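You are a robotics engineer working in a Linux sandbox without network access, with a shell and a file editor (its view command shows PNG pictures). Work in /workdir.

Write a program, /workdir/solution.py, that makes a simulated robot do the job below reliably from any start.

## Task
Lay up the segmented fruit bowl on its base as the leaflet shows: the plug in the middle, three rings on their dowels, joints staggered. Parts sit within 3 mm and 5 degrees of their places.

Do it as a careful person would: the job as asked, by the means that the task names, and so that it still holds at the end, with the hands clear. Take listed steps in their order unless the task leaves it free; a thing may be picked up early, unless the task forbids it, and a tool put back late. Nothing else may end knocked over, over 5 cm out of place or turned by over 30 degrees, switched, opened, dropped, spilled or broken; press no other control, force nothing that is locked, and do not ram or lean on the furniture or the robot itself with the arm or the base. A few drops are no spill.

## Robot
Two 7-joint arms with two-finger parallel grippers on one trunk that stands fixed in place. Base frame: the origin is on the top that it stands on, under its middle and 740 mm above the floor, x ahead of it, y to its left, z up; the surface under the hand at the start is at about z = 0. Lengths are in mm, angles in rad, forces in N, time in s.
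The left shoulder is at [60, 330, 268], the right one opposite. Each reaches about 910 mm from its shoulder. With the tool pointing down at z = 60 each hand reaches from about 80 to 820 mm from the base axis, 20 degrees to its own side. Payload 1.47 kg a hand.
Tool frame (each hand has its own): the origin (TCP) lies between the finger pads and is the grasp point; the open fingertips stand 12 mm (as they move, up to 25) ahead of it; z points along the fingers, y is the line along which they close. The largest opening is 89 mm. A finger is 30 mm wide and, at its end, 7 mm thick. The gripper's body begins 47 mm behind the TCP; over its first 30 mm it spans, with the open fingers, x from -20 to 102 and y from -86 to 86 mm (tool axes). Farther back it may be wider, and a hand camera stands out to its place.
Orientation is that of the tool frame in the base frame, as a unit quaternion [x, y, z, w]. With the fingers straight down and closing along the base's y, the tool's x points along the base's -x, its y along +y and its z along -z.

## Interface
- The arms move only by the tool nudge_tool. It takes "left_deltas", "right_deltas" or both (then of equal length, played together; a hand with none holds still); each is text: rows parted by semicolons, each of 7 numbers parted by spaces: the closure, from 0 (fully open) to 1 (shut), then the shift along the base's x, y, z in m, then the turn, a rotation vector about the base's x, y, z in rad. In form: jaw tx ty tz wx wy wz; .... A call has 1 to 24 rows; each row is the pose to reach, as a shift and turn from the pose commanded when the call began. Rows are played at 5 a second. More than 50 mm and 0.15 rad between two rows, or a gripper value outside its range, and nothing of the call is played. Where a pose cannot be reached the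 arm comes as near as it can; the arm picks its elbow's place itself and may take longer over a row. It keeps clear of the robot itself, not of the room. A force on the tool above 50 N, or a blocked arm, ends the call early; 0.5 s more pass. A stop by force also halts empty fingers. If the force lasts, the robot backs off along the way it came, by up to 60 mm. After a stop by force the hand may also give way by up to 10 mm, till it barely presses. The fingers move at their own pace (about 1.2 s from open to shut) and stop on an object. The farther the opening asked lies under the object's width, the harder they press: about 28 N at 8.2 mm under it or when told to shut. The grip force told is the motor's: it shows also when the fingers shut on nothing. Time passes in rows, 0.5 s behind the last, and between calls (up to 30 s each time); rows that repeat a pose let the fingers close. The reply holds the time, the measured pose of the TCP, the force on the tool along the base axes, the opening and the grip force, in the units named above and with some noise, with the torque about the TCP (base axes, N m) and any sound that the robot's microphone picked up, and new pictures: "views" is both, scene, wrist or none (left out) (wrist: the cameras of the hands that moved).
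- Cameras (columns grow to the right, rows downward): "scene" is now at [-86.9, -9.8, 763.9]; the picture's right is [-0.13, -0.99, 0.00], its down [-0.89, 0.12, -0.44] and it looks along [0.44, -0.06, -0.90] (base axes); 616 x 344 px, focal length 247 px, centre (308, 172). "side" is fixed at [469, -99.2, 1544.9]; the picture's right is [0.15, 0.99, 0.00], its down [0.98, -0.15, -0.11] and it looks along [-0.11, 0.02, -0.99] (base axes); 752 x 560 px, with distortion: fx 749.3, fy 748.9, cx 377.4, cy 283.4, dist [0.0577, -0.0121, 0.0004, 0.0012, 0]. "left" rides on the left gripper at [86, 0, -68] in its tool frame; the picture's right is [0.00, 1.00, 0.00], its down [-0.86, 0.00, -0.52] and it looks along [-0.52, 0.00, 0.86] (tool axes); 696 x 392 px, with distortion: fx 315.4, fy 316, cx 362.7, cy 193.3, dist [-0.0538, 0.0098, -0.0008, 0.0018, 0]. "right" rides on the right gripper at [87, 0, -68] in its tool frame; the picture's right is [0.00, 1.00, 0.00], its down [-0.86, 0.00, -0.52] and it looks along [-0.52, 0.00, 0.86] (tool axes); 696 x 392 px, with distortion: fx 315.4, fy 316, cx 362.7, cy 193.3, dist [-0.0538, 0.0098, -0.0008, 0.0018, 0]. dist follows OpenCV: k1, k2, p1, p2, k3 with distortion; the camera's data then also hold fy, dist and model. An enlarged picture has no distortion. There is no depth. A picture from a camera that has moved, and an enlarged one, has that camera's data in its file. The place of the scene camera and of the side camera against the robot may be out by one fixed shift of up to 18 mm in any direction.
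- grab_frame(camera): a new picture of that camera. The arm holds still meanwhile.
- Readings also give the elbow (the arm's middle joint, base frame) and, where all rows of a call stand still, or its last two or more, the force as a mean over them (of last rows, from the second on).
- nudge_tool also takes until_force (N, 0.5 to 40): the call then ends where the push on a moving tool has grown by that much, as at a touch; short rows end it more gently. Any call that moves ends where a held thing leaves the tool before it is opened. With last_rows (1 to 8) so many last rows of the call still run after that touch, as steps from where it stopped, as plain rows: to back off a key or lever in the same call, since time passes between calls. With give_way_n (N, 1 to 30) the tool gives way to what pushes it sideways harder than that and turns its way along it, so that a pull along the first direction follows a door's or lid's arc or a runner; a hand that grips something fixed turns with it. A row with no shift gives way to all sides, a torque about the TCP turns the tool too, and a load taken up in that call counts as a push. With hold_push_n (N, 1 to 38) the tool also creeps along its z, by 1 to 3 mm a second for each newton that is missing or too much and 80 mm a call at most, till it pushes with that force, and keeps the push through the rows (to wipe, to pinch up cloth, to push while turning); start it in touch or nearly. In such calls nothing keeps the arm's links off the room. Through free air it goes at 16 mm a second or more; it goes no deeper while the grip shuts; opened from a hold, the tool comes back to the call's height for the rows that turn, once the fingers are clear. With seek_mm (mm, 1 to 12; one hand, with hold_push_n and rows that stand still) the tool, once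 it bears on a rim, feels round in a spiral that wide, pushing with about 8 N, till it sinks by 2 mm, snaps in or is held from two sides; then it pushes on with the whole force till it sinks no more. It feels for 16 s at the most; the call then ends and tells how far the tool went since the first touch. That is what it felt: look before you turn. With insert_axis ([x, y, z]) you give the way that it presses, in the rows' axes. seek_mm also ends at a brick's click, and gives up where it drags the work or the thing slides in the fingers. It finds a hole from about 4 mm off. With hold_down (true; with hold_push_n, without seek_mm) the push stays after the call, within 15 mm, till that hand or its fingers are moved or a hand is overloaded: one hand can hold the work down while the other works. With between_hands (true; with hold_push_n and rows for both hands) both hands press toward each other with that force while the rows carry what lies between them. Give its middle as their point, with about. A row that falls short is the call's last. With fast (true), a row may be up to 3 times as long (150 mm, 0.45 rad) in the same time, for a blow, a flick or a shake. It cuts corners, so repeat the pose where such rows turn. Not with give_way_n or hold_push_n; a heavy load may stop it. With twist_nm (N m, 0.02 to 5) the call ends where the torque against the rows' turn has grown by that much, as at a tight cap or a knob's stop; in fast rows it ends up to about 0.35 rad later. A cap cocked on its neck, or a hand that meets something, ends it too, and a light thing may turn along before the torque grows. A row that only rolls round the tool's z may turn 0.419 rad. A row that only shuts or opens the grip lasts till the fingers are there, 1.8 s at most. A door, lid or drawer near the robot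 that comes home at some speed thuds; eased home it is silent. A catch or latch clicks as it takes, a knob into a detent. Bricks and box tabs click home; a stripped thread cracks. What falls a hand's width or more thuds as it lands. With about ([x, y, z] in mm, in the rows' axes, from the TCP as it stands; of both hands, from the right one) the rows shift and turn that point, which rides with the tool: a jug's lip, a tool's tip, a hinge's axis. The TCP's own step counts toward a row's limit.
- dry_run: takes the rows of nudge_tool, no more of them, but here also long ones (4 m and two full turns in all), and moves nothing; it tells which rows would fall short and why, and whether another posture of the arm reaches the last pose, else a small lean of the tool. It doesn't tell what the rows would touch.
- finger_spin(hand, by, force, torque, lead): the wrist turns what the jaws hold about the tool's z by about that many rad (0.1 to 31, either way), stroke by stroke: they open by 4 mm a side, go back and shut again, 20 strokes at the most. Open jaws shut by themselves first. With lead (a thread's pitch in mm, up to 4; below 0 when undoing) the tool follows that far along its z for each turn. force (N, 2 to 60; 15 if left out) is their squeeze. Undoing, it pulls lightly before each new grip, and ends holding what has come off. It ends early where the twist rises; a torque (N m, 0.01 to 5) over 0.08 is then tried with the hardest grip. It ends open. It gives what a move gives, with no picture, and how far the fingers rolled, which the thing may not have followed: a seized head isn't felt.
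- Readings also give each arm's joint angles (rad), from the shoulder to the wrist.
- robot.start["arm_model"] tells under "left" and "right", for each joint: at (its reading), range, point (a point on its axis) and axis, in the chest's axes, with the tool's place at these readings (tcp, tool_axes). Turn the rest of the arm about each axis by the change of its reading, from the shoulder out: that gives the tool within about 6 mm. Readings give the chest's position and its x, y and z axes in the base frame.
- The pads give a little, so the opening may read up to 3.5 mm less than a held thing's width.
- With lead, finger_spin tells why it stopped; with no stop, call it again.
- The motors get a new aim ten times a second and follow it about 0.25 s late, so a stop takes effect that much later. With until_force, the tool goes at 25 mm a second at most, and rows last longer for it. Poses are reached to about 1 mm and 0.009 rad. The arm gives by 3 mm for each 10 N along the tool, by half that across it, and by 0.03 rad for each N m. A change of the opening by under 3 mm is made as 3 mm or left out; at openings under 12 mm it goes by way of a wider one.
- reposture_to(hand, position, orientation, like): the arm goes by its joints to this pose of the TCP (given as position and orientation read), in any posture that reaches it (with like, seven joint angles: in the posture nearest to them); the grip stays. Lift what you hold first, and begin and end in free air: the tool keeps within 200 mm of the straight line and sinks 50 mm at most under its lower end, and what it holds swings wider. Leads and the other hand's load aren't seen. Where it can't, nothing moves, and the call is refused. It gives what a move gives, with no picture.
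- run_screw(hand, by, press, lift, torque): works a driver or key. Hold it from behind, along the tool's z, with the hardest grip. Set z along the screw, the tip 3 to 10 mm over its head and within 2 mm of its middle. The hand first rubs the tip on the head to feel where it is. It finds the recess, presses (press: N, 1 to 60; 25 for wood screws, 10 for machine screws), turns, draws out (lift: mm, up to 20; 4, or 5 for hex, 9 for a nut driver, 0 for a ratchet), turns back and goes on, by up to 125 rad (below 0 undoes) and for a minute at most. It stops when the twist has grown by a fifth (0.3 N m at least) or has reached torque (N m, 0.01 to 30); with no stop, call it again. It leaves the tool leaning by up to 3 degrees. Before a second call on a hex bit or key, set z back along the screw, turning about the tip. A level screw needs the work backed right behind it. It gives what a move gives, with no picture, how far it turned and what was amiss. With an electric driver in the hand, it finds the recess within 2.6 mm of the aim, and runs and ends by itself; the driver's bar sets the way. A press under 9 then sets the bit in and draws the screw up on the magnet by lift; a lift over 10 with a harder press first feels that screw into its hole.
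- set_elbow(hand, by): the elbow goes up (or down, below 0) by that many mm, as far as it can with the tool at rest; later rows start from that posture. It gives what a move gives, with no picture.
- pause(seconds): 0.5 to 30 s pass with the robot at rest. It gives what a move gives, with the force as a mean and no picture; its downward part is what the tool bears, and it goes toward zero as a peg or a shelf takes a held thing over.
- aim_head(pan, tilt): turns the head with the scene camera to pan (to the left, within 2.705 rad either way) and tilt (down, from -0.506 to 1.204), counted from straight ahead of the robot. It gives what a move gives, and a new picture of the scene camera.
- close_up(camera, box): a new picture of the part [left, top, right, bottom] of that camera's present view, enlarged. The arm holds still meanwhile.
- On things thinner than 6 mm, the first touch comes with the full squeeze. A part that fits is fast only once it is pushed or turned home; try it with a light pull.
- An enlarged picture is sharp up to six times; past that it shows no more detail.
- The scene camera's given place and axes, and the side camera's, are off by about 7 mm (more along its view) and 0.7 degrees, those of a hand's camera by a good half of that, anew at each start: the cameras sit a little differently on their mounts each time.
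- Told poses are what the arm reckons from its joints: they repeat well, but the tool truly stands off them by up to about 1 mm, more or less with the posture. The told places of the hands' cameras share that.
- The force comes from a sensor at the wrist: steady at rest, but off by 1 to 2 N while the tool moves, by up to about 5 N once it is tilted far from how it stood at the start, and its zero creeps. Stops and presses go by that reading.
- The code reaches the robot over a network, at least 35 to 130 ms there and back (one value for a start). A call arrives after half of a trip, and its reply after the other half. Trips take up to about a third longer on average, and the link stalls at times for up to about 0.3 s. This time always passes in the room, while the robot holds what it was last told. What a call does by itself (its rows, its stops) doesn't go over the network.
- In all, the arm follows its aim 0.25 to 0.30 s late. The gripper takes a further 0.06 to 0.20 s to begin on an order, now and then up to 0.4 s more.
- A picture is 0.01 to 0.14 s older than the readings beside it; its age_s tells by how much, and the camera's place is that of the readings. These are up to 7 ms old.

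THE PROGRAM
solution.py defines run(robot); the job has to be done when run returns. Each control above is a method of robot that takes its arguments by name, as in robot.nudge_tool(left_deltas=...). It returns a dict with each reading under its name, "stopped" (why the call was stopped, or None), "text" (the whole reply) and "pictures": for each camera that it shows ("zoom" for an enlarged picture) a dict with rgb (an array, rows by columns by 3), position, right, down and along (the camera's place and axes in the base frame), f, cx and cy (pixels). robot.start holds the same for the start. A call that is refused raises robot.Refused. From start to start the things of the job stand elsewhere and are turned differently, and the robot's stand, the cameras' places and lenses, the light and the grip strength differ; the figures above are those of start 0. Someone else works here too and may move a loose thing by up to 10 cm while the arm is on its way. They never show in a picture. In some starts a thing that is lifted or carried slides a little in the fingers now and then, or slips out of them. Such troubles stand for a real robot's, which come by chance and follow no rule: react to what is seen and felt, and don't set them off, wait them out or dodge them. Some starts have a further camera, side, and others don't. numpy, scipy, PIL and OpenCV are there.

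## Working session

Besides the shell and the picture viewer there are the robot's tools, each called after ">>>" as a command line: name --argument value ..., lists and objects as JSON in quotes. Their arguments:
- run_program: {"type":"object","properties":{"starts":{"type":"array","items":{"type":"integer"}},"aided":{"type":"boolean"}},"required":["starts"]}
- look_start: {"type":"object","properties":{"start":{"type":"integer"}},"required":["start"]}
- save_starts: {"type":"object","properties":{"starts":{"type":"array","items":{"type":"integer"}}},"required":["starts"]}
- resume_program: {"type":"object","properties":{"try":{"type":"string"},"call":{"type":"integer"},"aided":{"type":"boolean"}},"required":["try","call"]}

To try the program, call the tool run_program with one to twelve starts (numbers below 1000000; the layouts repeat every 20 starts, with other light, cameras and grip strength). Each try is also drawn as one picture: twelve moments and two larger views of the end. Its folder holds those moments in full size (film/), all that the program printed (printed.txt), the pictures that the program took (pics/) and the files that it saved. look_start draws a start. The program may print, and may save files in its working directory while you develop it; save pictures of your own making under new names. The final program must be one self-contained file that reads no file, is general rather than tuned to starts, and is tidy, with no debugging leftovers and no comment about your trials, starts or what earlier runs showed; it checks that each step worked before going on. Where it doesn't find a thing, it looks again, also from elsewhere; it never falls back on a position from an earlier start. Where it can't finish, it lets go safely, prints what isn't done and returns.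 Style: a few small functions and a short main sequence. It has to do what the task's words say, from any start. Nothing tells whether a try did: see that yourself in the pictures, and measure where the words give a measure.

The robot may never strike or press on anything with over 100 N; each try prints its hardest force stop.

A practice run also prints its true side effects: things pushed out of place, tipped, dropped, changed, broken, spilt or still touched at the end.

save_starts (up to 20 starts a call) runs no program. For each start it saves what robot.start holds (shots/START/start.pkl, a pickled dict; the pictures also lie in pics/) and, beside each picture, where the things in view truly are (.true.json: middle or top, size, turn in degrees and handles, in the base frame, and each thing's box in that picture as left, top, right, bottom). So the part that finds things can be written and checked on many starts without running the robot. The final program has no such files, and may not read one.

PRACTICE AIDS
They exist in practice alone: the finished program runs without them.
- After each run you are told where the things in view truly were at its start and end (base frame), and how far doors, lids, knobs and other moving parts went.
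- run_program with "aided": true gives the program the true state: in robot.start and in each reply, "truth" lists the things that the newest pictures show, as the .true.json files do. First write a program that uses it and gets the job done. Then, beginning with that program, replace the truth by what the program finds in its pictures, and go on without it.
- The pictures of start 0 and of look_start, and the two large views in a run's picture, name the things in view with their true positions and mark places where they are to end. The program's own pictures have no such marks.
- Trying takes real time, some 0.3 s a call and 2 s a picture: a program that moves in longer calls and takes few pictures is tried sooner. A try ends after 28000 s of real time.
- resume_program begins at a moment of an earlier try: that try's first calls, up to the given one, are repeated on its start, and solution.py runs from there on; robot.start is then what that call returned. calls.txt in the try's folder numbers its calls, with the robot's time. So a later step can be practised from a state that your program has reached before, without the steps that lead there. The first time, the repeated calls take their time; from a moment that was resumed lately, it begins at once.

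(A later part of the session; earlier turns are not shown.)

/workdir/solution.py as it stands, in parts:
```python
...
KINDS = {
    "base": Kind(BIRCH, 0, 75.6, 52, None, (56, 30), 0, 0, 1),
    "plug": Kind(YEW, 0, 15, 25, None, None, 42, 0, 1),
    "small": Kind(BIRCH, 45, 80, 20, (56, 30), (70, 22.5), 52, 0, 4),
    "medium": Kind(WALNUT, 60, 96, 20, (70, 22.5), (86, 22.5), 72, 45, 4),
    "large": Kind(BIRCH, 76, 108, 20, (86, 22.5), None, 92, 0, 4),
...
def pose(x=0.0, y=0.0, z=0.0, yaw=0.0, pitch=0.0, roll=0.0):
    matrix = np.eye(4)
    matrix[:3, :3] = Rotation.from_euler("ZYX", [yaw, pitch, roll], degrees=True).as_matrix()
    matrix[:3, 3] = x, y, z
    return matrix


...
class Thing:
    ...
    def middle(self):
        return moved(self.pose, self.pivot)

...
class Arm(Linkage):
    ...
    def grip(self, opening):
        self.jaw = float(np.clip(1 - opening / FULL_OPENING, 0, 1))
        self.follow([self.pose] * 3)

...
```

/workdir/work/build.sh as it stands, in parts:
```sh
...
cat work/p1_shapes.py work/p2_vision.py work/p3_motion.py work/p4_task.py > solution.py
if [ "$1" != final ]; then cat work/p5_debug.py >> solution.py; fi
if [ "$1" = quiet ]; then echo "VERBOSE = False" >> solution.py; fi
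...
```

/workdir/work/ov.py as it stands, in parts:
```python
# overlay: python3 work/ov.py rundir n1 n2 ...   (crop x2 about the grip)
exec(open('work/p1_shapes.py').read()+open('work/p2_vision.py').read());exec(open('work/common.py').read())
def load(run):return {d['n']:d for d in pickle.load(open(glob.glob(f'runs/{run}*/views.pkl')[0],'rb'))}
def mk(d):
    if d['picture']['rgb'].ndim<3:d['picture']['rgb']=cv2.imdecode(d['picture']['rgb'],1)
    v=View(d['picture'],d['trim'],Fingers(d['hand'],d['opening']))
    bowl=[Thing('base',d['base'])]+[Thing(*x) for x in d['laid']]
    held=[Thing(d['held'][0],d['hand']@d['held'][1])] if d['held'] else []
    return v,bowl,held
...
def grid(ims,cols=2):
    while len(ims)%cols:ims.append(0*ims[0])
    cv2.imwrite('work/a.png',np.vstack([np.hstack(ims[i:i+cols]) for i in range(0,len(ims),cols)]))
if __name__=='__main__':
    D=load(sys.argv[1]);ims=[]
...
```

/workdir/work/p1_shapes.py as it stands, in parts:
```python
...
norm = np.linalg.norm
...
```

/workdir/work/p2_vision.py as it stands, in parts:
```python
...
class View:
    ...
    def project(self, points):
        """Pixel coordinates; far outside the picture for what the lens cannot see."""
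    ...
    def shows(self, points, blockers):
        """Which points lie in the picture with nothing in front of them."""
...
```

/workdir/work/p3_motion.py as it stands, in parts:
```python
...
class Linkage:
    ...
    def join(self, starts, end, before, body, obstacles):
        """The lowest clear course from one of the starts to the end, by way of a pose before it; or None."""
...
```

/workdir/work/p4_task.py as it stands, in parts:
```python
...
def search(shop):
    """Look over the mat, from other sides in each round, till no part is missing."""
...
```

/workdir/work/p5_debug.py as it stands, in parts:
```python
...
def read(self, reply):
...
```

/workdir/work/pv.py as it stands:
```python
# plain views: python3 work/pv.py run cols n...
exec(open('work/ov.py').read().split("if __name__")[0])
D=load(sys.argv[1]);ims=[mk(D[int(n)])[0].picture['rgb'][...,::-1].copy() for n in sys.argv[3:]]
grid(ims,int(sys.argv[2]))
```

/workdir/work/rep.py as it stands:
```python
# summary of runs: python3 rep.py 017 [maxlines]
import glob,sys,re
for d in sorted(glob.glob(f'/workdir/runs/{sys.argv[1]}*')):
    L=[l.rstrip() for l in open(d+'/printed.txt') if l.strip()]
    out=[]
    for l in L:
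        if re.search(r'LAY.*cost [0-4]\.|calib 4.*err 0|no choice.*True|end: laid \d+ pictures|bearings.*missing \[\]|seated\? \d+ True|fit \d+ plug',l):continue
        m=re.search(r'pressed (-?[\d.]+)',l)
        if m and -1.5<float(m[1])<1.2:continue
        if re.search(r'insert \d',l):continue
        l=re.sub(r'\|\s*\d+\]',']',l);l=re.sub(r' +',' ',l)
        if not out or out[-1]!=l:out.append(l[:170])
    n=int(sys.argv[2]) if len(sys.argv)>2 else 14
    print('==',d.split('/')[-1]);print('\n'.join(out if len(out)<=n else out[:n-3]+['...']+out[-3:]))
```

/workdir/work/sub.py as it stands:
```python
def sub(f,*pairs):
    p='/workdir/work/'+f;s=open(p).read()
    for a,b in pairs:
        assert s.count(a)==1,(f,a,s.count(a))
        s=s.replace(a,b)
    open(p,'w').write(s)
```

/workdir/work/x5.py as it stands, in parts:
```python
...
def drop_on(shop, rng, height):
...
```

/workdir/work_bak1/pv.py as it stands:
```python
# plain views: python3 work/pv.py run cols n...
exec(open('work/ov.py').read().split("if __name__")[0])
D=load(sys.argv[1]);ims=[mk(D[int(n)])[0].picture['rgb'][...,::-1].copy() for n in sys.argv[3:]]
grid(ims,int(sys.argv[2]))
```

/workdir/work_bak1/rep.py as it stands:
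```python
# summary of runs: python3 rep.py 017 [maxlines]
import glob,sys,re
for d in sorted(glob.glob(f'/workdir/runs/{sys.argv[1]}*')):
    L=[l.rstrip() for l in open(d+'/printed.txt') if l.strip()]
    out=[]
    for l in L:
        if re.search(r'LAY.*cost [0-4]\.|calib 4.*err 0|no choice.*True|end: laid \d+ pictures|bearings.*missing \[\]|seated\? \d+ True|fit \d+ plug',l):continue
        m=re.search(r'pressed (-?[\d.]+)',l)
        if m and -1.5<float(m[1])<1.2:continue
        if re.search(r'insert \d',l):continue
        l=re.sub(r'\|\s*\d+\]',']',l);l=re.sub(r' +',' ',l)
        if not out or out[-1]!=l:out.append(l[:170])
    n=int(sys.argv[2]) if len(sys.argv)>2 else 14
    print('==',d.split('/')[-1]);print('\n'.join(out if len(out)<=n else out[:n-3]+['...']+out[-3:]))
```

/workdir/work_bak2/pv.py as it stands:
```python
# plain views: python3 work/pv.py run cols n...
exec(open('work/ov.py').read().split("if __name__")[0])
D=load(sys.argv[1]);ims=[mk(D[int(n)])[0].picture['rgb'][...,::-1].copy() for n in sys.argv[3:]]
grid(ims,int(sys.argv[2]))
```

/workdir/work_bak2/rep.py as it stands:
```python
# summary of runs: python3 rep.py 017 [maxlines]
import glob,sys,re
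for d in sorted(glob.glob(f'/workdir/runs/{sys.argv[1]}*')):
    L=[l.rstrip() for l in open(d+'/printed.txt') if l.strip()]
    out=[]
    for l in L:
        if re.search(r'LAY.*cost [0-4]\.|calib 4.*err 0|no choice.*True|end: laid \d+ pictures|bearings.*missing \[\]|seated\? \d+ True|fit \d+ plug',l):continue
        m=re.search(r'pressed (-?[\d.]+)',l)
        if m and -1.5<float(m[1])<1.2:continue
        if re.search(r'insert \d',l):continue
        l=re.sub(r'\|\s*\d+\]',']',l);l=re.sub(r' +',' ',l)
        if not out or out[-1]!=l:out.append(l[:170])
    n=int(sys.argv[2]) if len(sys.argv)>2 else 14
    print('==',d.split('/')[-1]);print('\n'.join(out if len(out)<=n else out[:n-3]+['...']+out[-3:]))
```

```bash
cd /workdir && python3 work/rep.py 032 30 | cut -c1-200 | grep -v "held\|seated\|fit "
```

```text
== 032_start0
[ 100] DROP large on small [272. 334. 35.]
[ 140] AFTER [] [('small', [277.0, 316.0, 10.0]), ('large', [243.0, 339.0, 27.0])]
[ 156] between 23 True 0.55 [ 0.6 0. -0. ]
[ 166] DROP medium on small [204. 19. 35.]
[ 176] AFTER [] [('small', [215.0, 16.0, 10.0]), ('medium', [203.0, 21.0, 34.0])]
[ 190] FETCH medium [440. -62.] right phi -24 lean 0 w 38 open 52 pull 15 cost 3.0 roll 0 veto 0 2.9s
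[ 208] between 26 True 0.63 [ 0.1 -0.1 -0. ]
[ 312] FETCH small [ 206. -403.] right phi 11 lean 30 w 38 open 52 pull 0 cost 3.0 roll -0 veto 0 3.2s
[ 360] between 44 True 0.60 [ 0.2 -0.7 -0. ]
[ 382] no choice [('small', array([215., 16.]))] False 1.4s
[ 382] no choice [('small', array([277., 316.]))] False 1.7s
[ 382] FETCH large [243. 339.] left phi 31 lean 78 w 22 open 30 pull 0 cost 15.5 roll -78 veto 0 3.7s
a large part is not where it was
[ 399] note 50 10 missing [] [('medium', array([203., 21., 34.]), 19)]
[ 403] no choice [('small', array([215., 16.]))] False 1.2s
[ 403] FETCH small [277. 316.] left phi 23 lean 0 w 8 open 22 pull 0 cost 8.8 roll 0 veto 0 4.2s
[ 415] note 51 9 missing ['large'] [('medium', array([203., 21., 34.]), 19)]
[ 429] note 53 9 missing [] [('medium', array([203., 21., 34.]), 19)]
a place on the mat is no longer free
[ 479] no choice [('small', array([215., 16.]))] False 1.2s
[ 479] FETCH medium [203. 21.] right phi -34 lean 0 w 38 open 52 pull 0 cost 4.5 roll 0 veto 0 4.8s
[ 508] note 63 8 missing [] []
[ 676] between 89 True 0.49 [ 0.5 -0. -0. ]
[ 806] FETCH large [229. 345.] left phi -4 lean 30 w 33 open 47 pull 0 cost 4.0 roll -0 veto 0 2.7s
[ 874] end: laid 13 picks 21 gap 4 leaf right 284.3
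== 032_start1
[ 83] DROP small on medium [302. 194. 35.]
[ 98] AFTER [] [('medium', [304.0, 200.0, 10.0]), ('small', [402.0, 212.0, 10.0]), ('small', [297.0, 190.0, 39.0])]
[ 141] DROP medium on small [ 339. -380. 35.]
[ 146] AFTER [] [('small', [357.0, -389.0, 10.0]), ('medium', [334.0, -401.0, 29.0])]
[ 186] DROP large on medium [ 427. -579. 35.]
[ 250] AFTER [] [('medium', [426.0, -563.0, 10.0]), ('large', [423.0, -601.0, 36.0])]
[ 382] no choice [('small', array([ 357., -389.]))] False 1.7s
solution.py:1599: RuntimeWarning: invalid value encountered in arccos
 bearing(g.grip.pose[:3, 3]), np.degrees(np.arccos(min(1, g.grip.pose[2, 2]))), g.grip.width, g.opening, norm(g.pull), g.cost, numbers(g.grip.pose)[5], _S.pop('veto', 0))
[ 382] FETCH small [307. 196.] left phi 24 lean nan w 38 open 52 pull 0 cost 6.1 roll 180 veto 0 8.0s
[ 394] note 44 9 missing ['small'] [('medium', array([ 335., -401., 29.]), 17), ('large', array([ 423., -601., 36.]), 9)]
a small part is not where it was
[ 398] note 45 10 missing [] [('medium', array([ 335., -401., 29.]), 17), ('large', array([ 423., -601., 36.]), 9), ('small', array([295., 190., 38.]), 178)]
[ 405] no choice [('small', array([ 357., -389.]))] False 1.5s
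[ 405] FETCH small [295. 190.] left phi 12 lean 180 w 38 open 52 pull 0 cost 1.4 roll 180 veto 0 6.2s
a small part is not where it was
[ 423] LAY small [293. 192.] left phi -6 lean 15 w 38 open 52 pull 0 cost 5.1 roll -0 veto 0 0.5s
[ 436] between 48 True 0.84 [-0.1 0.3 -1.8]
[ 464] no choice [('small', array([ 357., -389.]))] False 1.5s
[ 464] FETCH medium [ 335. -401.] right phi 12 lean 0 w 38 open 52 pull 15 cost 2.8 roll 0 veto 0 8.9s
[ 477] note 53 9 missing [] [('large', array([ 423., -601., 36.]), 9), ('medium', array([ 334., -400., 29.]), 16)]
[ 482] between 54 True 0.76 [1.3 0.8 0.1]
[ 492] note 55 7 missing ['small'] [('large', array([ 423., -601., 36.]), 9)]
[ 502] note 56 9 missing [] [('large', array([ 426., -598., 27.]), 13)]
[ 548] between 64 True 0.51 [ 0.5 0.9 -0. ]
...
[ 806] FETCH large [ 200. -690.] right phi 23 lean 45 w 33 open 47 pull 0 cost 5.5 roll 0 veto 0 1.5s
[ 835] REFUSED right [ 173.3 -557. 150. -167.6 44.9 0.2] [-14. -7. 3. 30. -0. 10. -3.] [-20. -5. 2. 28. 9. 13. -24.] then off by 1
[ 890] end: laid 13 picks 21 gap 7 room left 355.4
== 032_start2
[ 77] DROP small on small [256. 298. 35.]
[ 83] AFTER [] [('small', [265.0, 297.0, 10.0]), ('small', [255.0, 303.0, 34.0])]
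[ 123] DROP medium on large [ 391. -286. 35.]
[ 152] AFTER [] [('large', [377.0, -289.0, 10.0]), ('medium', [419.0, -294.0, 18.0])]
[ 189] DROP large on medium [389. 243. 35.]
[ 194] AFTER [] [('medium', [388.0, 260.0, 10.0]), ('large', [390.0, 217.0, 27.0])]
[ 200] FETCH large [390. 217.] left phi -4 lean 15 w 33 open 47 pull 0 cost 3.5 roll 0 veto 0 3.4s
[ 372] LAY small [258. 303.] left phi -18 lean 15 w 38 open 52 pull 0 cost 5.3 roll 0 veto 0 0.8s
[ 428] note 48 9 missing [] [('medium', array([ 419., -294., 18.]), 90)]
the right arm has no clear way
[ 579] FETCH medium [ 419. -294.] right phi 12 lean 90 w 20 open 28 pull 0 cost 3.9 roll 90 veto 0 4.0s
[ 593] between 74 True 0.62 [ 0.1 0.1 -0. ]
[ 597] MEET right [397. -88.3 182.2 -16.2 -13.1 42.6] grip [ 64.6 -51. 36. -124. 15. -12. ] 0.6s
[ 634] note 76 4 missing [] []
[ 803] LOST [596.1 422.5 150.1 -75.5 0. 0. ] 0.4 after 1.5 s (801.8, array([596.1, 422.2, 72.6]))
a large part slipped out of the left hand
[ 811] note 103 1 missing [] []
[ 850] end: laid 13 picks 20 gap 5 room right 505.0
== 032_start4
[ 77] DROP small on large [319. 192. 35.]
[ 87] AFTER [] [('large', [321.0, 194.0, 10.0]), ('medium', [428.0, 198.0, 10.0]), ('small', [321.0, 189.0, 31.0])]
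[ 115] DROP small on large [221. -85. 35.]
[ 121] AFTER [] [('large', [231.0, -99.0, 10.0]), ('small', [167.0, -125.0, 24.0])]
[ 159] DROP large on medium [417. 181. 35.]
[ 164] AFTER [] [('large', [321.0, 194.0, 10.0]), ('medium', [428.0, 198.0, 10.0]), ('small', [321.0, 190.0, 28.0]), ('large', [418.0, 179.0, 36.0])]
[ 171] no choice [('large', array([321., 194.]))] False 2.3s
[ 233] no choice [('large', array([321., 194.]))] False 2.5s
[ 233] LAY small [321. 190.] left phi 6 lean 15 w 38 open 52 pull 0 cost 5.7 roll 0 veto 0 2.8s
[ 269] FETCH large [321. 194.] left phi 12 lean 0 w 33 open 47 pull 15 cost 2.9 roll 0 veto 0 4.0s
[ 277] note 32 11 missing [] [('small', array([ 169., -125., 24.]), 152), ('large', array([418., 180., 35.]), 21)]
[ 304] FETCH small [ 67. 199.] left phi 18 lean 19 w 40 open 54 pull 0 cost 7.3 roll -12 veto 0 6.3s
[ 383] FETCH small [ 169. -125.] left phi 0 lean 180 w 38 open 52 pull 0 cost 0.0 roll 180 veto 0 7.2s
[ 406] MEET left [421.5 256.3 179.5 68.8 60.6 -18.7] grip [ 52.6 -44.7 32.8 -114. 55. -12. ] 0.9s
[ 412] joints differ left [ 7. -0. -3. 21. 9. 15. -16.] [ 11. -0. -8. 21. 9. 15. -16.]
[ 414] joints differ left [ 0. 0. -0. 22. 9. 15. -21.] [ 9. 0. -9. 22. 9. 15. -21.]
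[ 444] REFUSED right [ 352.5 -152.7 150. -114.1 54.6 -12.1] [ 4. 4. 5. 20. 17. 5. 10.] [ -3. -4. 4. 29. 14. 11. -22.] then off by 1
[ 446] note 47 9 missing [] [('large', array([418., 180., 35.]), 21)]
[ 497] FETCH small [ 208. -325.] right phi 13 lean 30 w 38 open 52 pull 0 cost 5.3 roll 0 veto 0 3.2s
[ 583] between 64 True 0.64 [ 0.3 0.1 -0. ]
[ 641] no choice [('medium', array([429., 198.]))] False 2.3s
[ 641] FETCH medium [184. 457.] left phi -9 lean 30 w 38 open 52 pull 0 cost 3.0 roll 0 veto 0 4.7s
[ 710] no choice [('medium', array([429., 198.]))] False 2.6s
[ 710] FETCH large [418. 180.] left phi -12 lean 0 w 33 open 47 pull 0 cost 1.1 roll 0 veto 0 5.5s
the left arm has no clear way
...
[ 726] FETCH large [417. 180.] left phi -12 lean 0 w 33 open 47 pull 0 cost 1.4 roll 0 veto 0 5.6s
[ 758] note 87 4 missing [] []
[ 938] end: laid 13 picks 23 gap 2 room right 507.9
== 032_start6
[ 91] between 16 True 0.61 [ 0.3 -0.7 -0. ]
[ 104] DROP small on medium [218. 170. 35.]
[ 109] AFTER [] [('medium', [210.0, 153.0, 10.0]), ('small', [195.0, 197.0, 24.0])]
[ 141] DROP large on medium [384. -56. 35.]
[ 153] AFTER [] [('medium', [378.0, -50.0, 10.0]), ('small', [477.0, -26.0, 10.0]), ('large', [378.0, -32.0, 39.0])]
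[ 175] between 22 False 0.11 [0. 0. 0.]
a large part is not where it was
[ 176] AFTER [] [('medium', [378.0, -50.0, 10.0]), ('small', [477.0, -26.0, 10.0]), ('large', [378.0, -32.0, 39.0])]
[ 183] FETCH large [378. -32.] right phi 0 lean 90 w 20 open 34 pull 0 cost 3.1 roll -90 veto 0 20.0s
[ 210] MEET right [412.3 -93. 185.5 150.1 0.1 -44.7] grip [ 75.7 -51. 28.1 -124. 0. 0. ] 0.7s
[ 277] insert None [349. 106. 54.] [-1.9 1. 4.8 1.4 -6.3 -0.5] [ 1. -1.3 4.4] w 29.9
[ 461] note 61 8 missing [] []
[ 729] end: laid 13 picks 17 gap 4 room right 604.2
== 032_start9
[ 81] DROP large on medium [261. 228. 35.]
[ 87] AFTER [] [('medium', [272.0, 227.0, 10.0]), ('large', [247.0, 213.0, 37.0])]
[ 117] DROP small on small [ 495. -175. 35.]
[ 259] AFTER ['small'] [('small', [482.0, -189.0, 10.0])]
[ 294] DROP medium on small [ 478. -200. 35.]
[ 300] AFTER [] [('medium', [450.0, -245.0, 10.0]), ('small', [481.0, -188.0, 10.0]), ('small', [506.0, -188.0, 26.0])]
[ 362] between 45 True 0.62 [ 0. 0.6 -0. ]
[ 424] no choice [('small', array([ 481., -188.]))] False 1.0s
[ 424] no choice [('small', array([ 506., -188.]))] False 1.3s
[ 424] FETCH medium [ 450. -245.] right phi -23 lean 0 w 8 open 22 pull 15 cost 10.6 roll 0 veto 0 5.8s
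[ 462] no choice [('small', array([ 505., -187.]))] False 1.4s
[ 462] no choice [('small', array([ 481., -188.]))] False 1.2s
Not done: no small part was found within reach. Parts still to be laid: 0 plug, 2 small, 4 medium, 4 large.
[ 462] end: laid 3 picks 7 gap 23 room right 193.7
```

```bash
cd /workdir && python3 - <<'E'
import pickle,glob
D=pickle.load(open('runs/032_start9/views.pkl','rb'));print(len(D),[(d['n'],d['hand'][:3,3].round().tolist()) for d in D[-10:]])
E
python3 work/pv.py 032_start9 3 38 39 40 49 50 51
```

```text
58 [(49, [290.0, 6.0, 133.0]), (50, [254.0, -312.0, 113.0]), (51, [233.0, -306.0, 31.0]), (52, [411.0, -14.0, 132.0]), (53, [410.0, -11.0, 98.0]), (54, [408.0, -12.0, 83.0]), (55, [409.0, -12.0, 135.0]), (56, [425.0, -224.0, 132.0]), (57, [425.0, -224.0, 47.0]), (58, [304.0, -267.0, 98.0])]
```

View /workdir/work/a.png

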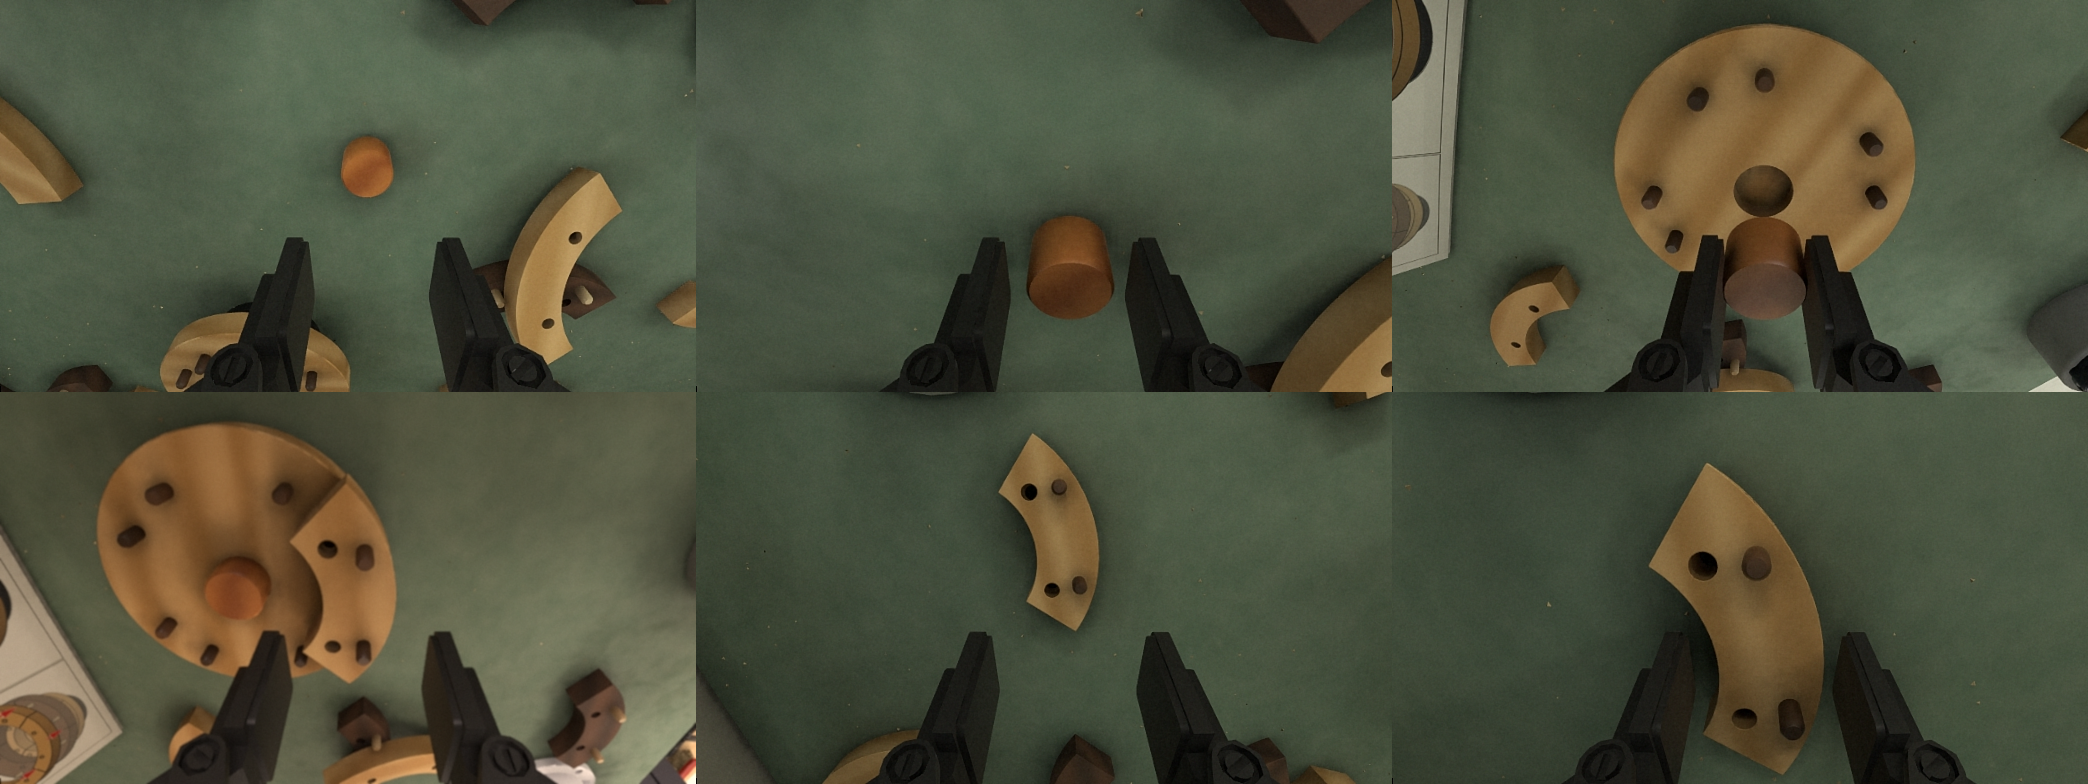

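```bash
cd /workdir && cat > work/at.py <<'E'
# crops of the views that look at a place: python3 work/at.py RUN x y z from to [max]
exec(open('work/ov.py').read().split("if __name__")[0])
D=load(sys.argv[1]);P=np.array(sys.argv[2:5],float);ims=[];ns=[]
for n in range(int(sys.argv[5]),int(sys.argv[6])+1):
    v,bowl,held=mk(D[n])
    if v.shows(P[None],bowl+held)[0]:
        c=v.project(P);r=int(85*v.picture['f']/norm(P-v.eye))
        im=cv2.resize(cv2.getRectSubPix(v.picture['rgb'],(2*r,2*r),tuple(map(float,c))),(300,300),interpolation=cv2.INTER_CUBIC)[...,::-1].copy()
        cv2.putText(im,str(n),(5,20),0,0.7,(0,255,255),2);ims.append(im)
grid(ims[-int((sys.argv+[10])[7]):],5)
E
python3 work/at.py 032_start9 500 -188 20 15 58
```

```text
(no output)
```

View /workdir/work/a.png

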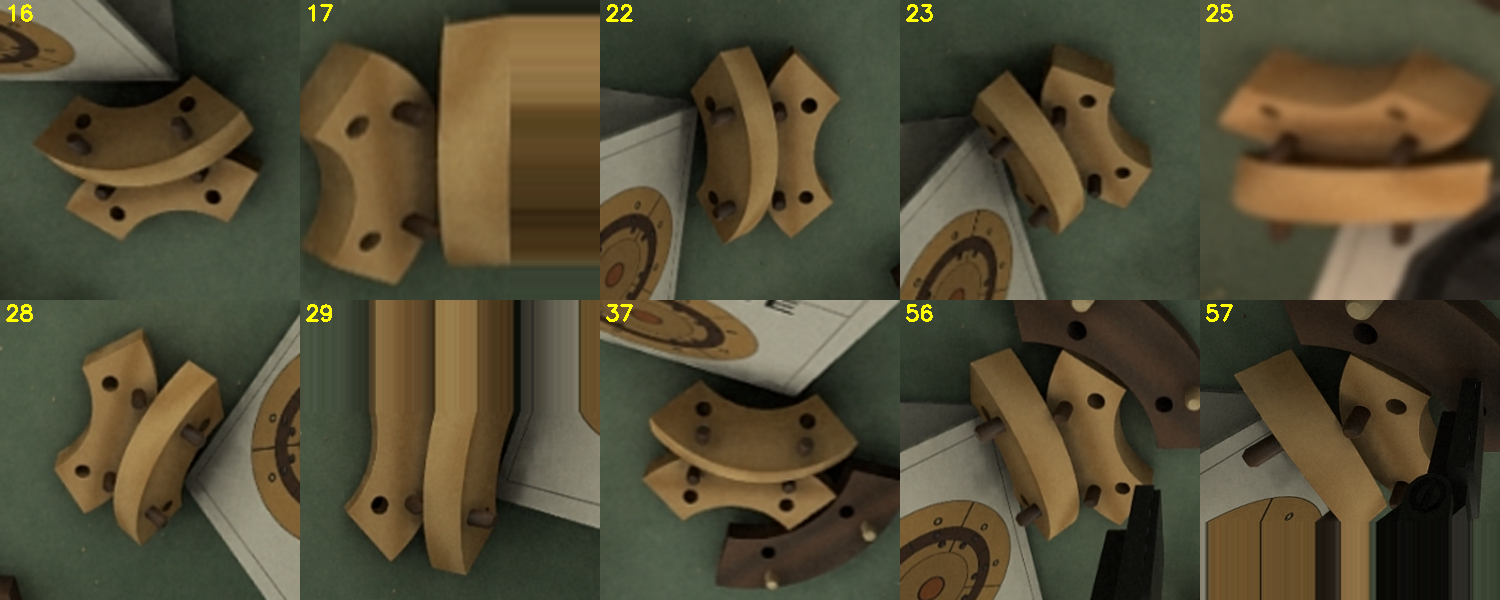

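```bash
cd /workdir && python3 - <<'E'
s=open('work/x5.py').read().split('_gb2 =')[0]
s+='''_la2 = lay_all
def lay_all(shop, name):
    rng = np.random.default_rng(int(shop.loose[0].middle[0] * 100))
    if name != 'plug':
        try: drop_on(shop, rng, KINDS[name].seat + 18)
        except ValueError: pass
    _la2(shop, name)
'''
open('work/x6.py','w').write(s)
exec(open('/workdir/work/sub.py').read())
sub('p5_debug.py',("np.degrees(np.arccos(min(1, g.grip.pose[2, 2])))","np.degrees(np.arccos(np.clip(g.grip.pose[2, 2], -1, 1)))"))
E
cat work/p[1-5]*.py work/x6.py > solution.py
```

```text
(no output)
```

>>> run_program --starts '[0,2,6,8]'

```text
start 0: the program ran to its end; ended at 783 s after 538 calls; force stops 0; side effects: none; picture: runs/033_start0/film.png
truly, at the start (base frame, mm): yew plug middle [212.0, -213.0, 13.0], turned -13.0 degrees; small birch segment middle [213.0, 23.0, 16.0], turned -59.0 degrees; small birch segment middle [272.0, 319.0, 16.0], turned -22.0 degrees; small birch segment middle [211.0, -404.0, 16.0], turned 179.0 degrees; small birch segment middle [552.0, -357.0, 16.0], turned 79.0 degrees; medium walnut segment middle [204.0, 180.0, 16.0], turned -117.0 degrees; medium walnut segment middle [449.0, -62.0, 16.0], turned 172.0 degrees; medium walnut segment middle [426.0, -226.0, 16.0], turned 120.0 degrees; medium walnut segment middle [558.0, -482.0, 16.0], turned 168.0 degrees; large birch segment middle [587.0, 196.0, 10.0], turned -110.0 degrees; large birch segment middle [493.0, 383.0, 10.0], turned -88.0 degrees; large birch segment middle [52.0, -179.0, 10.0], turned 23.0 degrees; large birch segment middle [397.0, -442.0, 10.0], turned 177.0 degrees; bowl leaflet middle [629.0, -93.0, 133.0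], turned -90.0 degrees
truly, at the end (base frame, mm): yew plug middle [350.0, -93.0, 55.0], turned -13.0 degrees; small birch segment middle [406.0, -93.0, 68.0], turned 0.0 degrees; small birch segment middle [350.0, -37.0, 68.0], turned 90.0 degrees; small birch segment middle [294.0, -93.0, 68.0], turned 180.0 degrees; small birch segment middle [350.0, -149.0, 68.0], turned -91.0 degrees; medium walnut segment middle [399.0, -142.0, 88.0], turned -46.0 degrees; medium walnut segment middle [400.0, -45.0, 88.0], turned 44.0 degrees; medium walnut segment middle [302.0, -44.0, 88.0], turned 134.0 degrees; medium walnut segment middle [301.0, -141.0, 88.0], turned -135.0 degrees; large birch segment middle [351.0, -13.0, 102.0], turned 89.0 degrees; large birch segment middle [269.0, -92.0, 102.0], turned 180.0 degrees; large birch segment middle [349.0, -173.0, 102.0], turned -91.0 degrees; large birch segment middle [431.0, -94.0, 102.0], turned -1.0 degrees; rack leaflet middle [322.0, 641.0, 133.0], turned 180.0 degrees
                                                                                                                                                                                                                                                                                                                                                                                                                                                                                                                                                                                                                                                                                                                                                                                                                                                                                                                                                                                                                                                                                                                                                                                                                                                                                                                                                                                                         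                                                                                                                                                                                                                                                                                                                                                                                                                                                                                                                                                                                                                                                                                                                                                                                                                                                                                                                                                                                                                                                                                                                                 
[ 783| 803] end: laid 13 picks 20 gap 4 leaf right 289.6

start 2: the program ran to its end; ended at 6915 s after 3860 calls; force stops 0; side effects: none; picture: runs/033_start2/film.png
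truly, at the start (base frame, mm): yew plug middle [159.0, 149.0, 13.0], turned 7.0 degrees; small birch segment middle [260.0, 295.0, 16.0], turned 10.0 degrees; small birch segment middle [396.0, 452.0, 16.0], turned -2.0 degrees; small birch segment middle [174.0, -202.0, 16.0], turned -129.0 degrees; small birch segment middle [584.0, -183.0, 16.0], turned 101.0 degrees; medium walnut segment middle [190.0, 496.0, 16.0], turned 127.0 degrees; medium walnut segment middle [386.0, 267.0, 16.0], turned -65.0 degrees; medium walnut segment middle [384.0, -32.0, 16.0], turned -33.0 degrees; medium walnut segment middle [534.0, -278.0, 16.0], turned 83.0 degrees; large birch segment middle [607.0, 425.0, 10.0], turned -166.0 degrees; large birch segment middle [493.0, 431.0, 10.0], turned -2.0 degrees; large birch segment middle [145.0, 5.0, 10.0], turned 12.0 degrees; large birch segment middle [367.0, -289.0, 10.0], turned 1.0 degrees; bowl leaflet middle [622.0, 93.0, 133.0], turned -89.0 degrees
truly, at the end (base frame, mm): yew plug middle [350.0, 107.0, 55.0], turned 167.0 degrees; small birch segment middle [406.0, 107.0, 68.0], turned 0.0 degrees; small birch segment middle [294.0, 107.0, 68.0], turned 180.0 degrees; small birch segment middle [350.0, 51.0, 68.0], turned -90.0 degrees; small birch segment middle [350.0, 163.0, 68.0], turned 90.0 degrees; medium walnut segment middle [190.0, 496.0, 16.0], turned 127.0 degrees; medium walnut segment middle [399.0, 57.0, 88.0], turned -46.0 degrees; medium walnut segment middle [399.0, 156.0, 88.0], turned 45.0 degrees; medium walnut segment middle [276.0, -109.0, 16.0], turned 135.0 degrees; large birch segment middle [607.0, 425.0, 10.0], turned -166.0 degrees; large birch segment middle [493.0, 431.0, 10.0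], turned -2.0 degrees; large birch segment middle [145.0, 5.0, 10.0], turned 12.0 degrees; large birch segment middle [316.0, 120.0, 82.0], turned -74.0 degrees; rack leaflet middle [322.0, 841.0, 133.0], turned 180.0 degrees
                                                                                                                                                                                                                                                                                                                                                                                                                                                                                                                                                                                                                                                                                                                                                                                                                                                                                                                                                                                                                                                                                                                                                                                                                                                                                                                                                                                                                                                                                                                                                                                                                                                                                                                                                                                                                                                                                                                                                                                                                                                                                                                                                                                                                                                             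                                                                                                                                                                                                                                                                             
[6915|7502] end: laid 7 picks 40 gap 1 room right 2880.9

start 6: the program ran to its end; ended at 1395 s after 855 calls; force stops 0; side effects: none; picture: runs/033_start6/film.png
truly, at the start (base frame, mm): yew plug middle [249.0, 47.0, 13.0], turned -70.0 degrees; small birch segment middle [199.0, 431.0, 16.0], turned -76.0 degrees; small birch segment middle [344.0, 469.0, 16.0], turned 75.0 degrees; small birch segment middle [239.0, -223.0, 16.0], turned 39.0 degrees; small birch segment middle [472.0, -26.0, 16.0], turned 10.0 degrees; medium walnut segment middle [281.0, 574.0, 16.0], turned -90.0 degrees; medium walnut segment middle [209.0, 161.0, 16.0], turned -84.0 degrees; medium walnut segment middle [371.0, -47.0, 16.0], turned -10.0 degrees; medium walnut segment middle [555.0, -326.0, 16.0], turned 159.0 degrees; large birch segment middle [366.0, 302.0, 10.0], turned 9.0 degrees; large birch segment middle [449.0, 459.0, 10.0], turned 1.0 degrees; large birch segment middle [235.0, -17.0, 10.0], turned -88.0 degrees; large birch segment middle [421.0, -298.0, 10.0], turned 162.0 degrees; bowl leaflet middle [630.0, 83.0, 133.0], turned -91.0 degrees
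truly, at the end (base frame, mm): yew plug middle [350.0, 107.0, 55.0], turned 90.0 degrees; small birch segment middle [350.0, 163.0, 68.0], turned 90.0 degrees; small birch segment middle [294.0, 107.0, 68.0], turned -180.0 degrees; small birch segment middle [350.0, 51.0, 68.0], turned -90.0 degrees; small birch segment middle [406.0, 107.0, 68.0], turned 0.0 degrees; medium walnut segment middle [302.0, 156.0, 88.0], turned 134.0 degrees; medium walnut segment middle [399.0, 58.0, 88.0], turned -45.0 degrees; medium walnut segment middle [400.0, 156.0, 88.0], turned 44.0 degrees; medium walnut segment middle [301.0, 59.0, 88.0], turned -135.0 degrees; large birch segment middle [350.0, 27.0, 102.0], turned -90.0 degrees; large birch segment middle [364.0, 92.0, 98.0], turned -118.0 degrees; large birch segment middle [269.0, 107.0, 102.0], turned 180.0 degrees; large birch segment middle [351.0, 188.0, 102.0], turned 90.0 degrees; rack leaflet middle [322.0, 841.0, 133.0], turned 180.0 degrees
                                                                                                                                                                                                                                                                                                                                                                                                                                                                                                                                                                                                                                                                                                                                                                                                                                                                                                                                                                                                                                                                                                                                                                                                                                                                                                                                                                                                                                         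                                                                                                                                                                                                                                                                                                                                                                                                                                                                                                                                                                                                                                                                                                                                                                                                                                                                                                                                                                                                                                                                                                
[1395|1269] end: laid 12 picks 17 gap 11 room right 473.9

start 8: the program ran to its end; ended at 6154 s after 3823 calls; force stops 1, the hardest at 72 N; side effects: none; picture: runs/033_start8/film.png
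truly, at the start (base frame, mm): yew plug middle [364.0, 203.0, 13.0], turned -142.0 degrees; small birch segment middle [218.0, 408.0, 16.0], turned -107.0 degrees; small birch segment middle [152.0, 228.0, 16.0], turned -103.0 degrees; small birch segment middle [134.0, -201.0, 16.0], turned 82.0 degrees; small birch segment middle [152.0, -20.0, 16.0], turned -71.0 degrees; medium walnut segment middle [271.0, 574.0, 16.0], turned -6.0 degrees; medium walnut segment middle [482.0, 333.0, 16.0], turned -10.0 degrees; medium walnut segment middle [555.0, -260.0, 16.0], turned 40.0 degrees; medium walnut segment middle [446.0, -258.0, 16.0], turned 0.0 degrees; large birch segment middle [367.0, 322.0, 10.0], turned -6.0 degrees; large birch segment middle [480.0, 581.0, 10.0], turned 37.0 degrees; large birch segment middle [428.0, -65.0, 10.0], turned -108.0 degrees; large birch segment middle [370.0, -272.0, 10.0], turned 4.0 degrees; bowl leaflet middle [633.0, 90.0, 133.0], turned -90.0 degrees
truly, at the end (base frame, mm): yew plug middle [350.0, 107.0, 55.0], turned -142.0 degrees; small birch segment middle [406.0, 107.0, 68.0], turned 0.0 degrees; small birch segment middle [350.0, 163.0, 68.0], turned 90.0 degrees; small birch segment middle [350.0, 51.0, 68.0], turned -90.0 degrees; small birch segment middle [294.0, 107.0, 68.0], turned 180.0 degrees; medium walnut segment middle [271.0, 457.0, 16.0], turned 90.0 degrees; medium walnut segment middle [235.0, -126.0, 16.0], turned -45.0 degrees; medium walnut segment middle [301.0, -244.0, 16.0], turned -89.0 degrees; medium walnut segment middle [399.0, 58.0, 88.0], turned -44.0 degrees; large birch segment middle [367.0, 322.0, 10.0], turned -6.0 degrees; large birch segment middle [480.0, 581.0,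 10.0], turned 37.0 degrees; large birch segment middle [428.0, -65.0, 10.0], turned -107.0 degrees; large birch segment middle [337.0, 127.0, 82.0], turned -27.0 degrees; rack leaflet middle [322.0, 841.0, 133.0], turned 180.0 degrees
                                                                                                                                                                                                                                                                                                                                                                                                                                                                                                                                                                                                                                                                                                                                                                                                                                                                                                                                                                                                                                                                                                                                                                                                                                                                                                                                                                                                                                                                                                                                                                                                                                                                                                                                                                                                                                                                                                                                                                                                                                                                                                                                                                                                                                                    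                                                                                                                                                                                                                                                                                       
[6154|6255] end: laid 6 picks 39 gap 2 room right 205.5
```

```bash
cd /workdir && python3 work/rep.py 033 400 | cut -c1-190 | grep -v "held\|seated\|fit \|between\|insert None\|note\|FETCH\|LAY" | awk '/^==/{n=0} n++<16'
```

```text
== 033_start0
[ 198] DROP medium on bowl [ 313. -105. 70.]
[ 202] AFTER [] []
[ 411] DROP medium on bowl [412. -79. 90.]
[ 419] AFTER [] [('medium', [407.0, -86.0, 91.0])]
[ 482] joints differ left [ 9. -0. -3. 21. -1. 11. 15.] [14. -0. -7. 20. -1. 11. 15.]
[ 687] joints differ left [ 5. 0. 3. 22. 0. 9. 6.] [10. 0. -2. 22. 0. 9. 6.]
[ 783] end: laid 13 picks 20 gap 4 leaf right 289.6
== 033_start2
[ 147] DROP medium on bowl [407. 117. 70.]
[ 152] AFTER [] []
[ 212] LOST [265. 295. 67.5 -79.9 0.2 0.3] 12.5 after 36.7 s (174.9, array([400.7, 452.1, 73. ]))
a small part slipped out of the right hand
[ 242] LOST [261.3 298.9 56. 98.8 -0.1 -0.1] 0.0 after 66.8 s (174.9, array([400.7, 452.1, 73. ]))
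a small part slipped out of the right hand
[ 402] DROP large on bowl [323. 93. 90.]
[ 580] AFTER ['medium', 'large'] []
the right arm has no clear way
[1137] released at 4.8
a medium part is not where it was
[1703] LOST [ 390.8 -132.1 149.7 -1. -0.2 0.2] 23.2 after 1.4 s (1701.5, array([ 390.6, -133.1, 73.5]))
a medium part slipped out of the right hand
[2053] released at 5.8
a medium part and its seat do not show well enough
== 033_start6
[ 134] DROP large on bowl [376. 116. 70.]
[ 139] AFTER [] [('large', [378.0, 211.0, 10.0])]
[ 143] no choice [('large', array([378., 211.]))] False 1.7s
[ 344] DROP medium on bowl [376. 116. 90.]
[ 353] AFTER [] [('medium', [370.0, 115.0, 82.0])]
[ 552] DROP large on bowl [369. 82. 110.]
[ 705] AFTER ['large'] []
Not done: no large part was found within reach. Parts still to be laid: 0 plug, 0 small, 0 medium, 1 large.
[1395] end: laid 12 picks 17 gap 11 room right 473.9
== 033_start8
[ 149] DROP medium on bowl [348. 38. 70.]
[ 155] AFTER [] [('medium', [403.0, -25.0, 27.0])]
[ 185] MEET right [419.5 -23.5 182.7 51.6 -53.5 32.5] grip [ 63.4 -47. 31.2 -114. 45. 0. ] 0.7s
[ 218] joints differ left [ 17. -0. -3. 24. -13. 6. 21.] [ 12. 0. 2. 24. -13. 6. 20.]
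[ 425] REFUSED left [229.8 355. 140.2 148.7 -22. 2. ] [ 12. -5. -6. 27. -0. 14. -26.] [ 6. -8. -5. 28. -4. 14. -1.] then off by 1
[ 499] DROP large on bowl [328. 114. 90.]
[ 647] AFTER ['large'] []
a medium part and its seat do not show well enough
[ 854] released at 4.5
[1037] stop right stopped in row 14 (right hand): the force on the tool passed its limit at 72 N (the readings are from after th [ 354.3 -226.9 27.3 -135.4 13.3 0.9] [-7.
[1037] released at 3.7
[1239] released at 7.3
[1578] released at 8.6
[1944] released at 10.1
[2130] released at 8.7
```

```bash
cd /workdir && grep -n -B6 -A3 "stop " runs/033_start8/printed.txt | cut -c1-200 | head -30
```

```text
53-[1005| 907]    held 139 medium [-0.8 -0.1  1.1  0.4 -4.2 -0.4] 0.94 170
54-[1009| 913]    held 140 medium [-0.8  0.3  1.4  0.2 -7.5 -0.5] 0.90 153
55-[1009| 913]   insert None [295.  52.  82.] [ 1.7  2.9 28.6  0.3  1.1 -8.6] [-0.3 -0.4  0.6] w 38.0
56-[1014| 924]   insert None [295.  52.  82.] [ 2.   2.3 30.5  0.2  0.7 -4.3] [-0.5  0.9  0.8] w 38.0
57-[1020| 934]   insert None [295.  52.  82.] [ 2.1  2.5 31.4  0.5  0.3 -2.1] [-0.8  0.3  0.3] w 38.5
58-[1025| 944]   insert None [295.  52.  82.] [ 1.5  2.3 31.3  0.   0.5 -1.4] [-0.5  0.7  1.4] w 38.5
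59:[1037| 955]    stop right stopped in row 14 (right hand): the force on the tool passed its limit at 72 N (the readings are from after th [ 354.3 -226.9   27.3 -135.4   13.3    0.9] [-7.  -4.5 22.1]
60-[1037| 955]    released at 3.7
61-[1175|1055] LAY medium [280. 573.] left phi 0 lean 0 w 38 open 52 pull 0 cost 0.0 roll 0 veto 0 1.1s
62-[1187|1062]    between 173 True 0.63 [-0.3  0.2 -0. ]
```

```bash
cd /workdir && python3 - <<'E'
import glob,re,numpy as np
for f in sorted(glob.glob('runs/0[23]*/printed.txt')):
    base=None;out=[];last=None
    for l in open(f):
        m=re.search(r'calib \d .*\] \[\s*([\d.-]+)\s+([\d.-]+)',l)
        if m:base=np.array(m.groups(),float)
        m=re.search(r'(LAY|FETCH) (\w+) \[\s*([\d.-]+)\s+([\d.-]+)',l)
        if m:last=(m[2],np.array(m.groups()[2:],float))
        m=re.search(r'LOST \[\s*([\d.-]+)\s+([\d.-]+)\s+([\d.-]+).*after ([\d.]+)',l)
        if m and base is not None and last:
            p=np.array(m.groups(),float)
            out.append('%s z%.0f t%.1f d%.0f r%.0f'%(last[0][0],p[2],p[3],np.linalg.norm(p[:2]-last[1]),np.linalg.norm(p[:2]-base)))
    if out:print(f.split('/')[1],' | '.join(out))
E
```

```text
022_start32 m z66 t40.7 d18 r389 | m z150 t8.1 d219 r402
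022_start36 l z176 t2.9 d258 r205
022_start37 m z73 t35.6 d2 r366 | l z72 t30.0 d20 r471 | l z59 t61.9 d19 r463
027_start52 l z186 t5.4 d176 r193
030_start52 s z73 t39.7 d1 r229
031_start45 s z158 t2.7 d119 r94 | s z150 t1.5 d2 r318 | m z72 t31.6 d1 r414 | l z67 t33.5 d2 r419 | l z200 t3.8 d234 r207
031_start47 s z151 t1.6 d1 r370
031_start49 m z73 t38.9 d18 r416 | l z58 t38.9 d53 r443
031_start50 s z162 t3.0 d80 r103
031_start51 s z77 t162.4 d6 r181
031_start56 s z52 t32.0 d1 r363 | s z71 t43.4 d1 r403
031_start57 l z211 t5.1 d248 r233
032_start2 l z150 t1.5 d1 r401
033_start2 s z68 t36.7 d1 r206 | s z56 t66.8 d2 r211 | m z150 t1.4 d2 r243 | m z79 t37.1 d12 r219
```

```bash
cd /workdir && grep -h -A2 "DROP large" runs/033_start[268]/printed.txt | cut -c1-120; python3 work/at.py 033_start2 340 110 80 52 75 5; cp work/a.png work/b.png; python3 work/at.py 033_start6 350 100 90 75 100 5; cp work/a.png work/c.png; python3 work/at.py 033_start8 345 115 80 55 80 5; python3 -c "
import cv2,numpy as np
cv2.imwrite('work/a.png',np.vstack([cv2.imread('work/%s.png'%k) for k in 'bca']))"
```

```text
[ 402| 374] DROP large on bowl [323.  93.  90.]
[ 448| 416]  note 59 6 missing ['medium', 'large'] []
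[ 507| 471]  note 66 7 missing ['large'] [('medium', array([390., 668.,  42.]), 35)]
--
[ 134| 139] DROP large on bowl [376. 116.  70.]
[ 139| 145]  note 22 12 missing [] []
[ 139| 145] AFTER [] [('large', [378.0, 211.0, 10.0])]
--
[ 552| 558] DROP large on bowl [369.  82. 110.]
[ 705| 694] AFTER ['large'] []
[ 859| 823] LAY large [234. -28.] left phi 0 lean 0 w 33 open 47 pull 0 cost 0.0 roll 0 veto 0 1.0s
--
[ 499| 480] DROP large on bowl [328. 114.  90.]
[ 647| 600] AFTER ['large'] []
[ 793| 712] LAY medium [ 455. -258.] right phi 0 lean 0 w 38 open 52 pull 0 cost 0.0 roll 0 veto 0 1.1s
```

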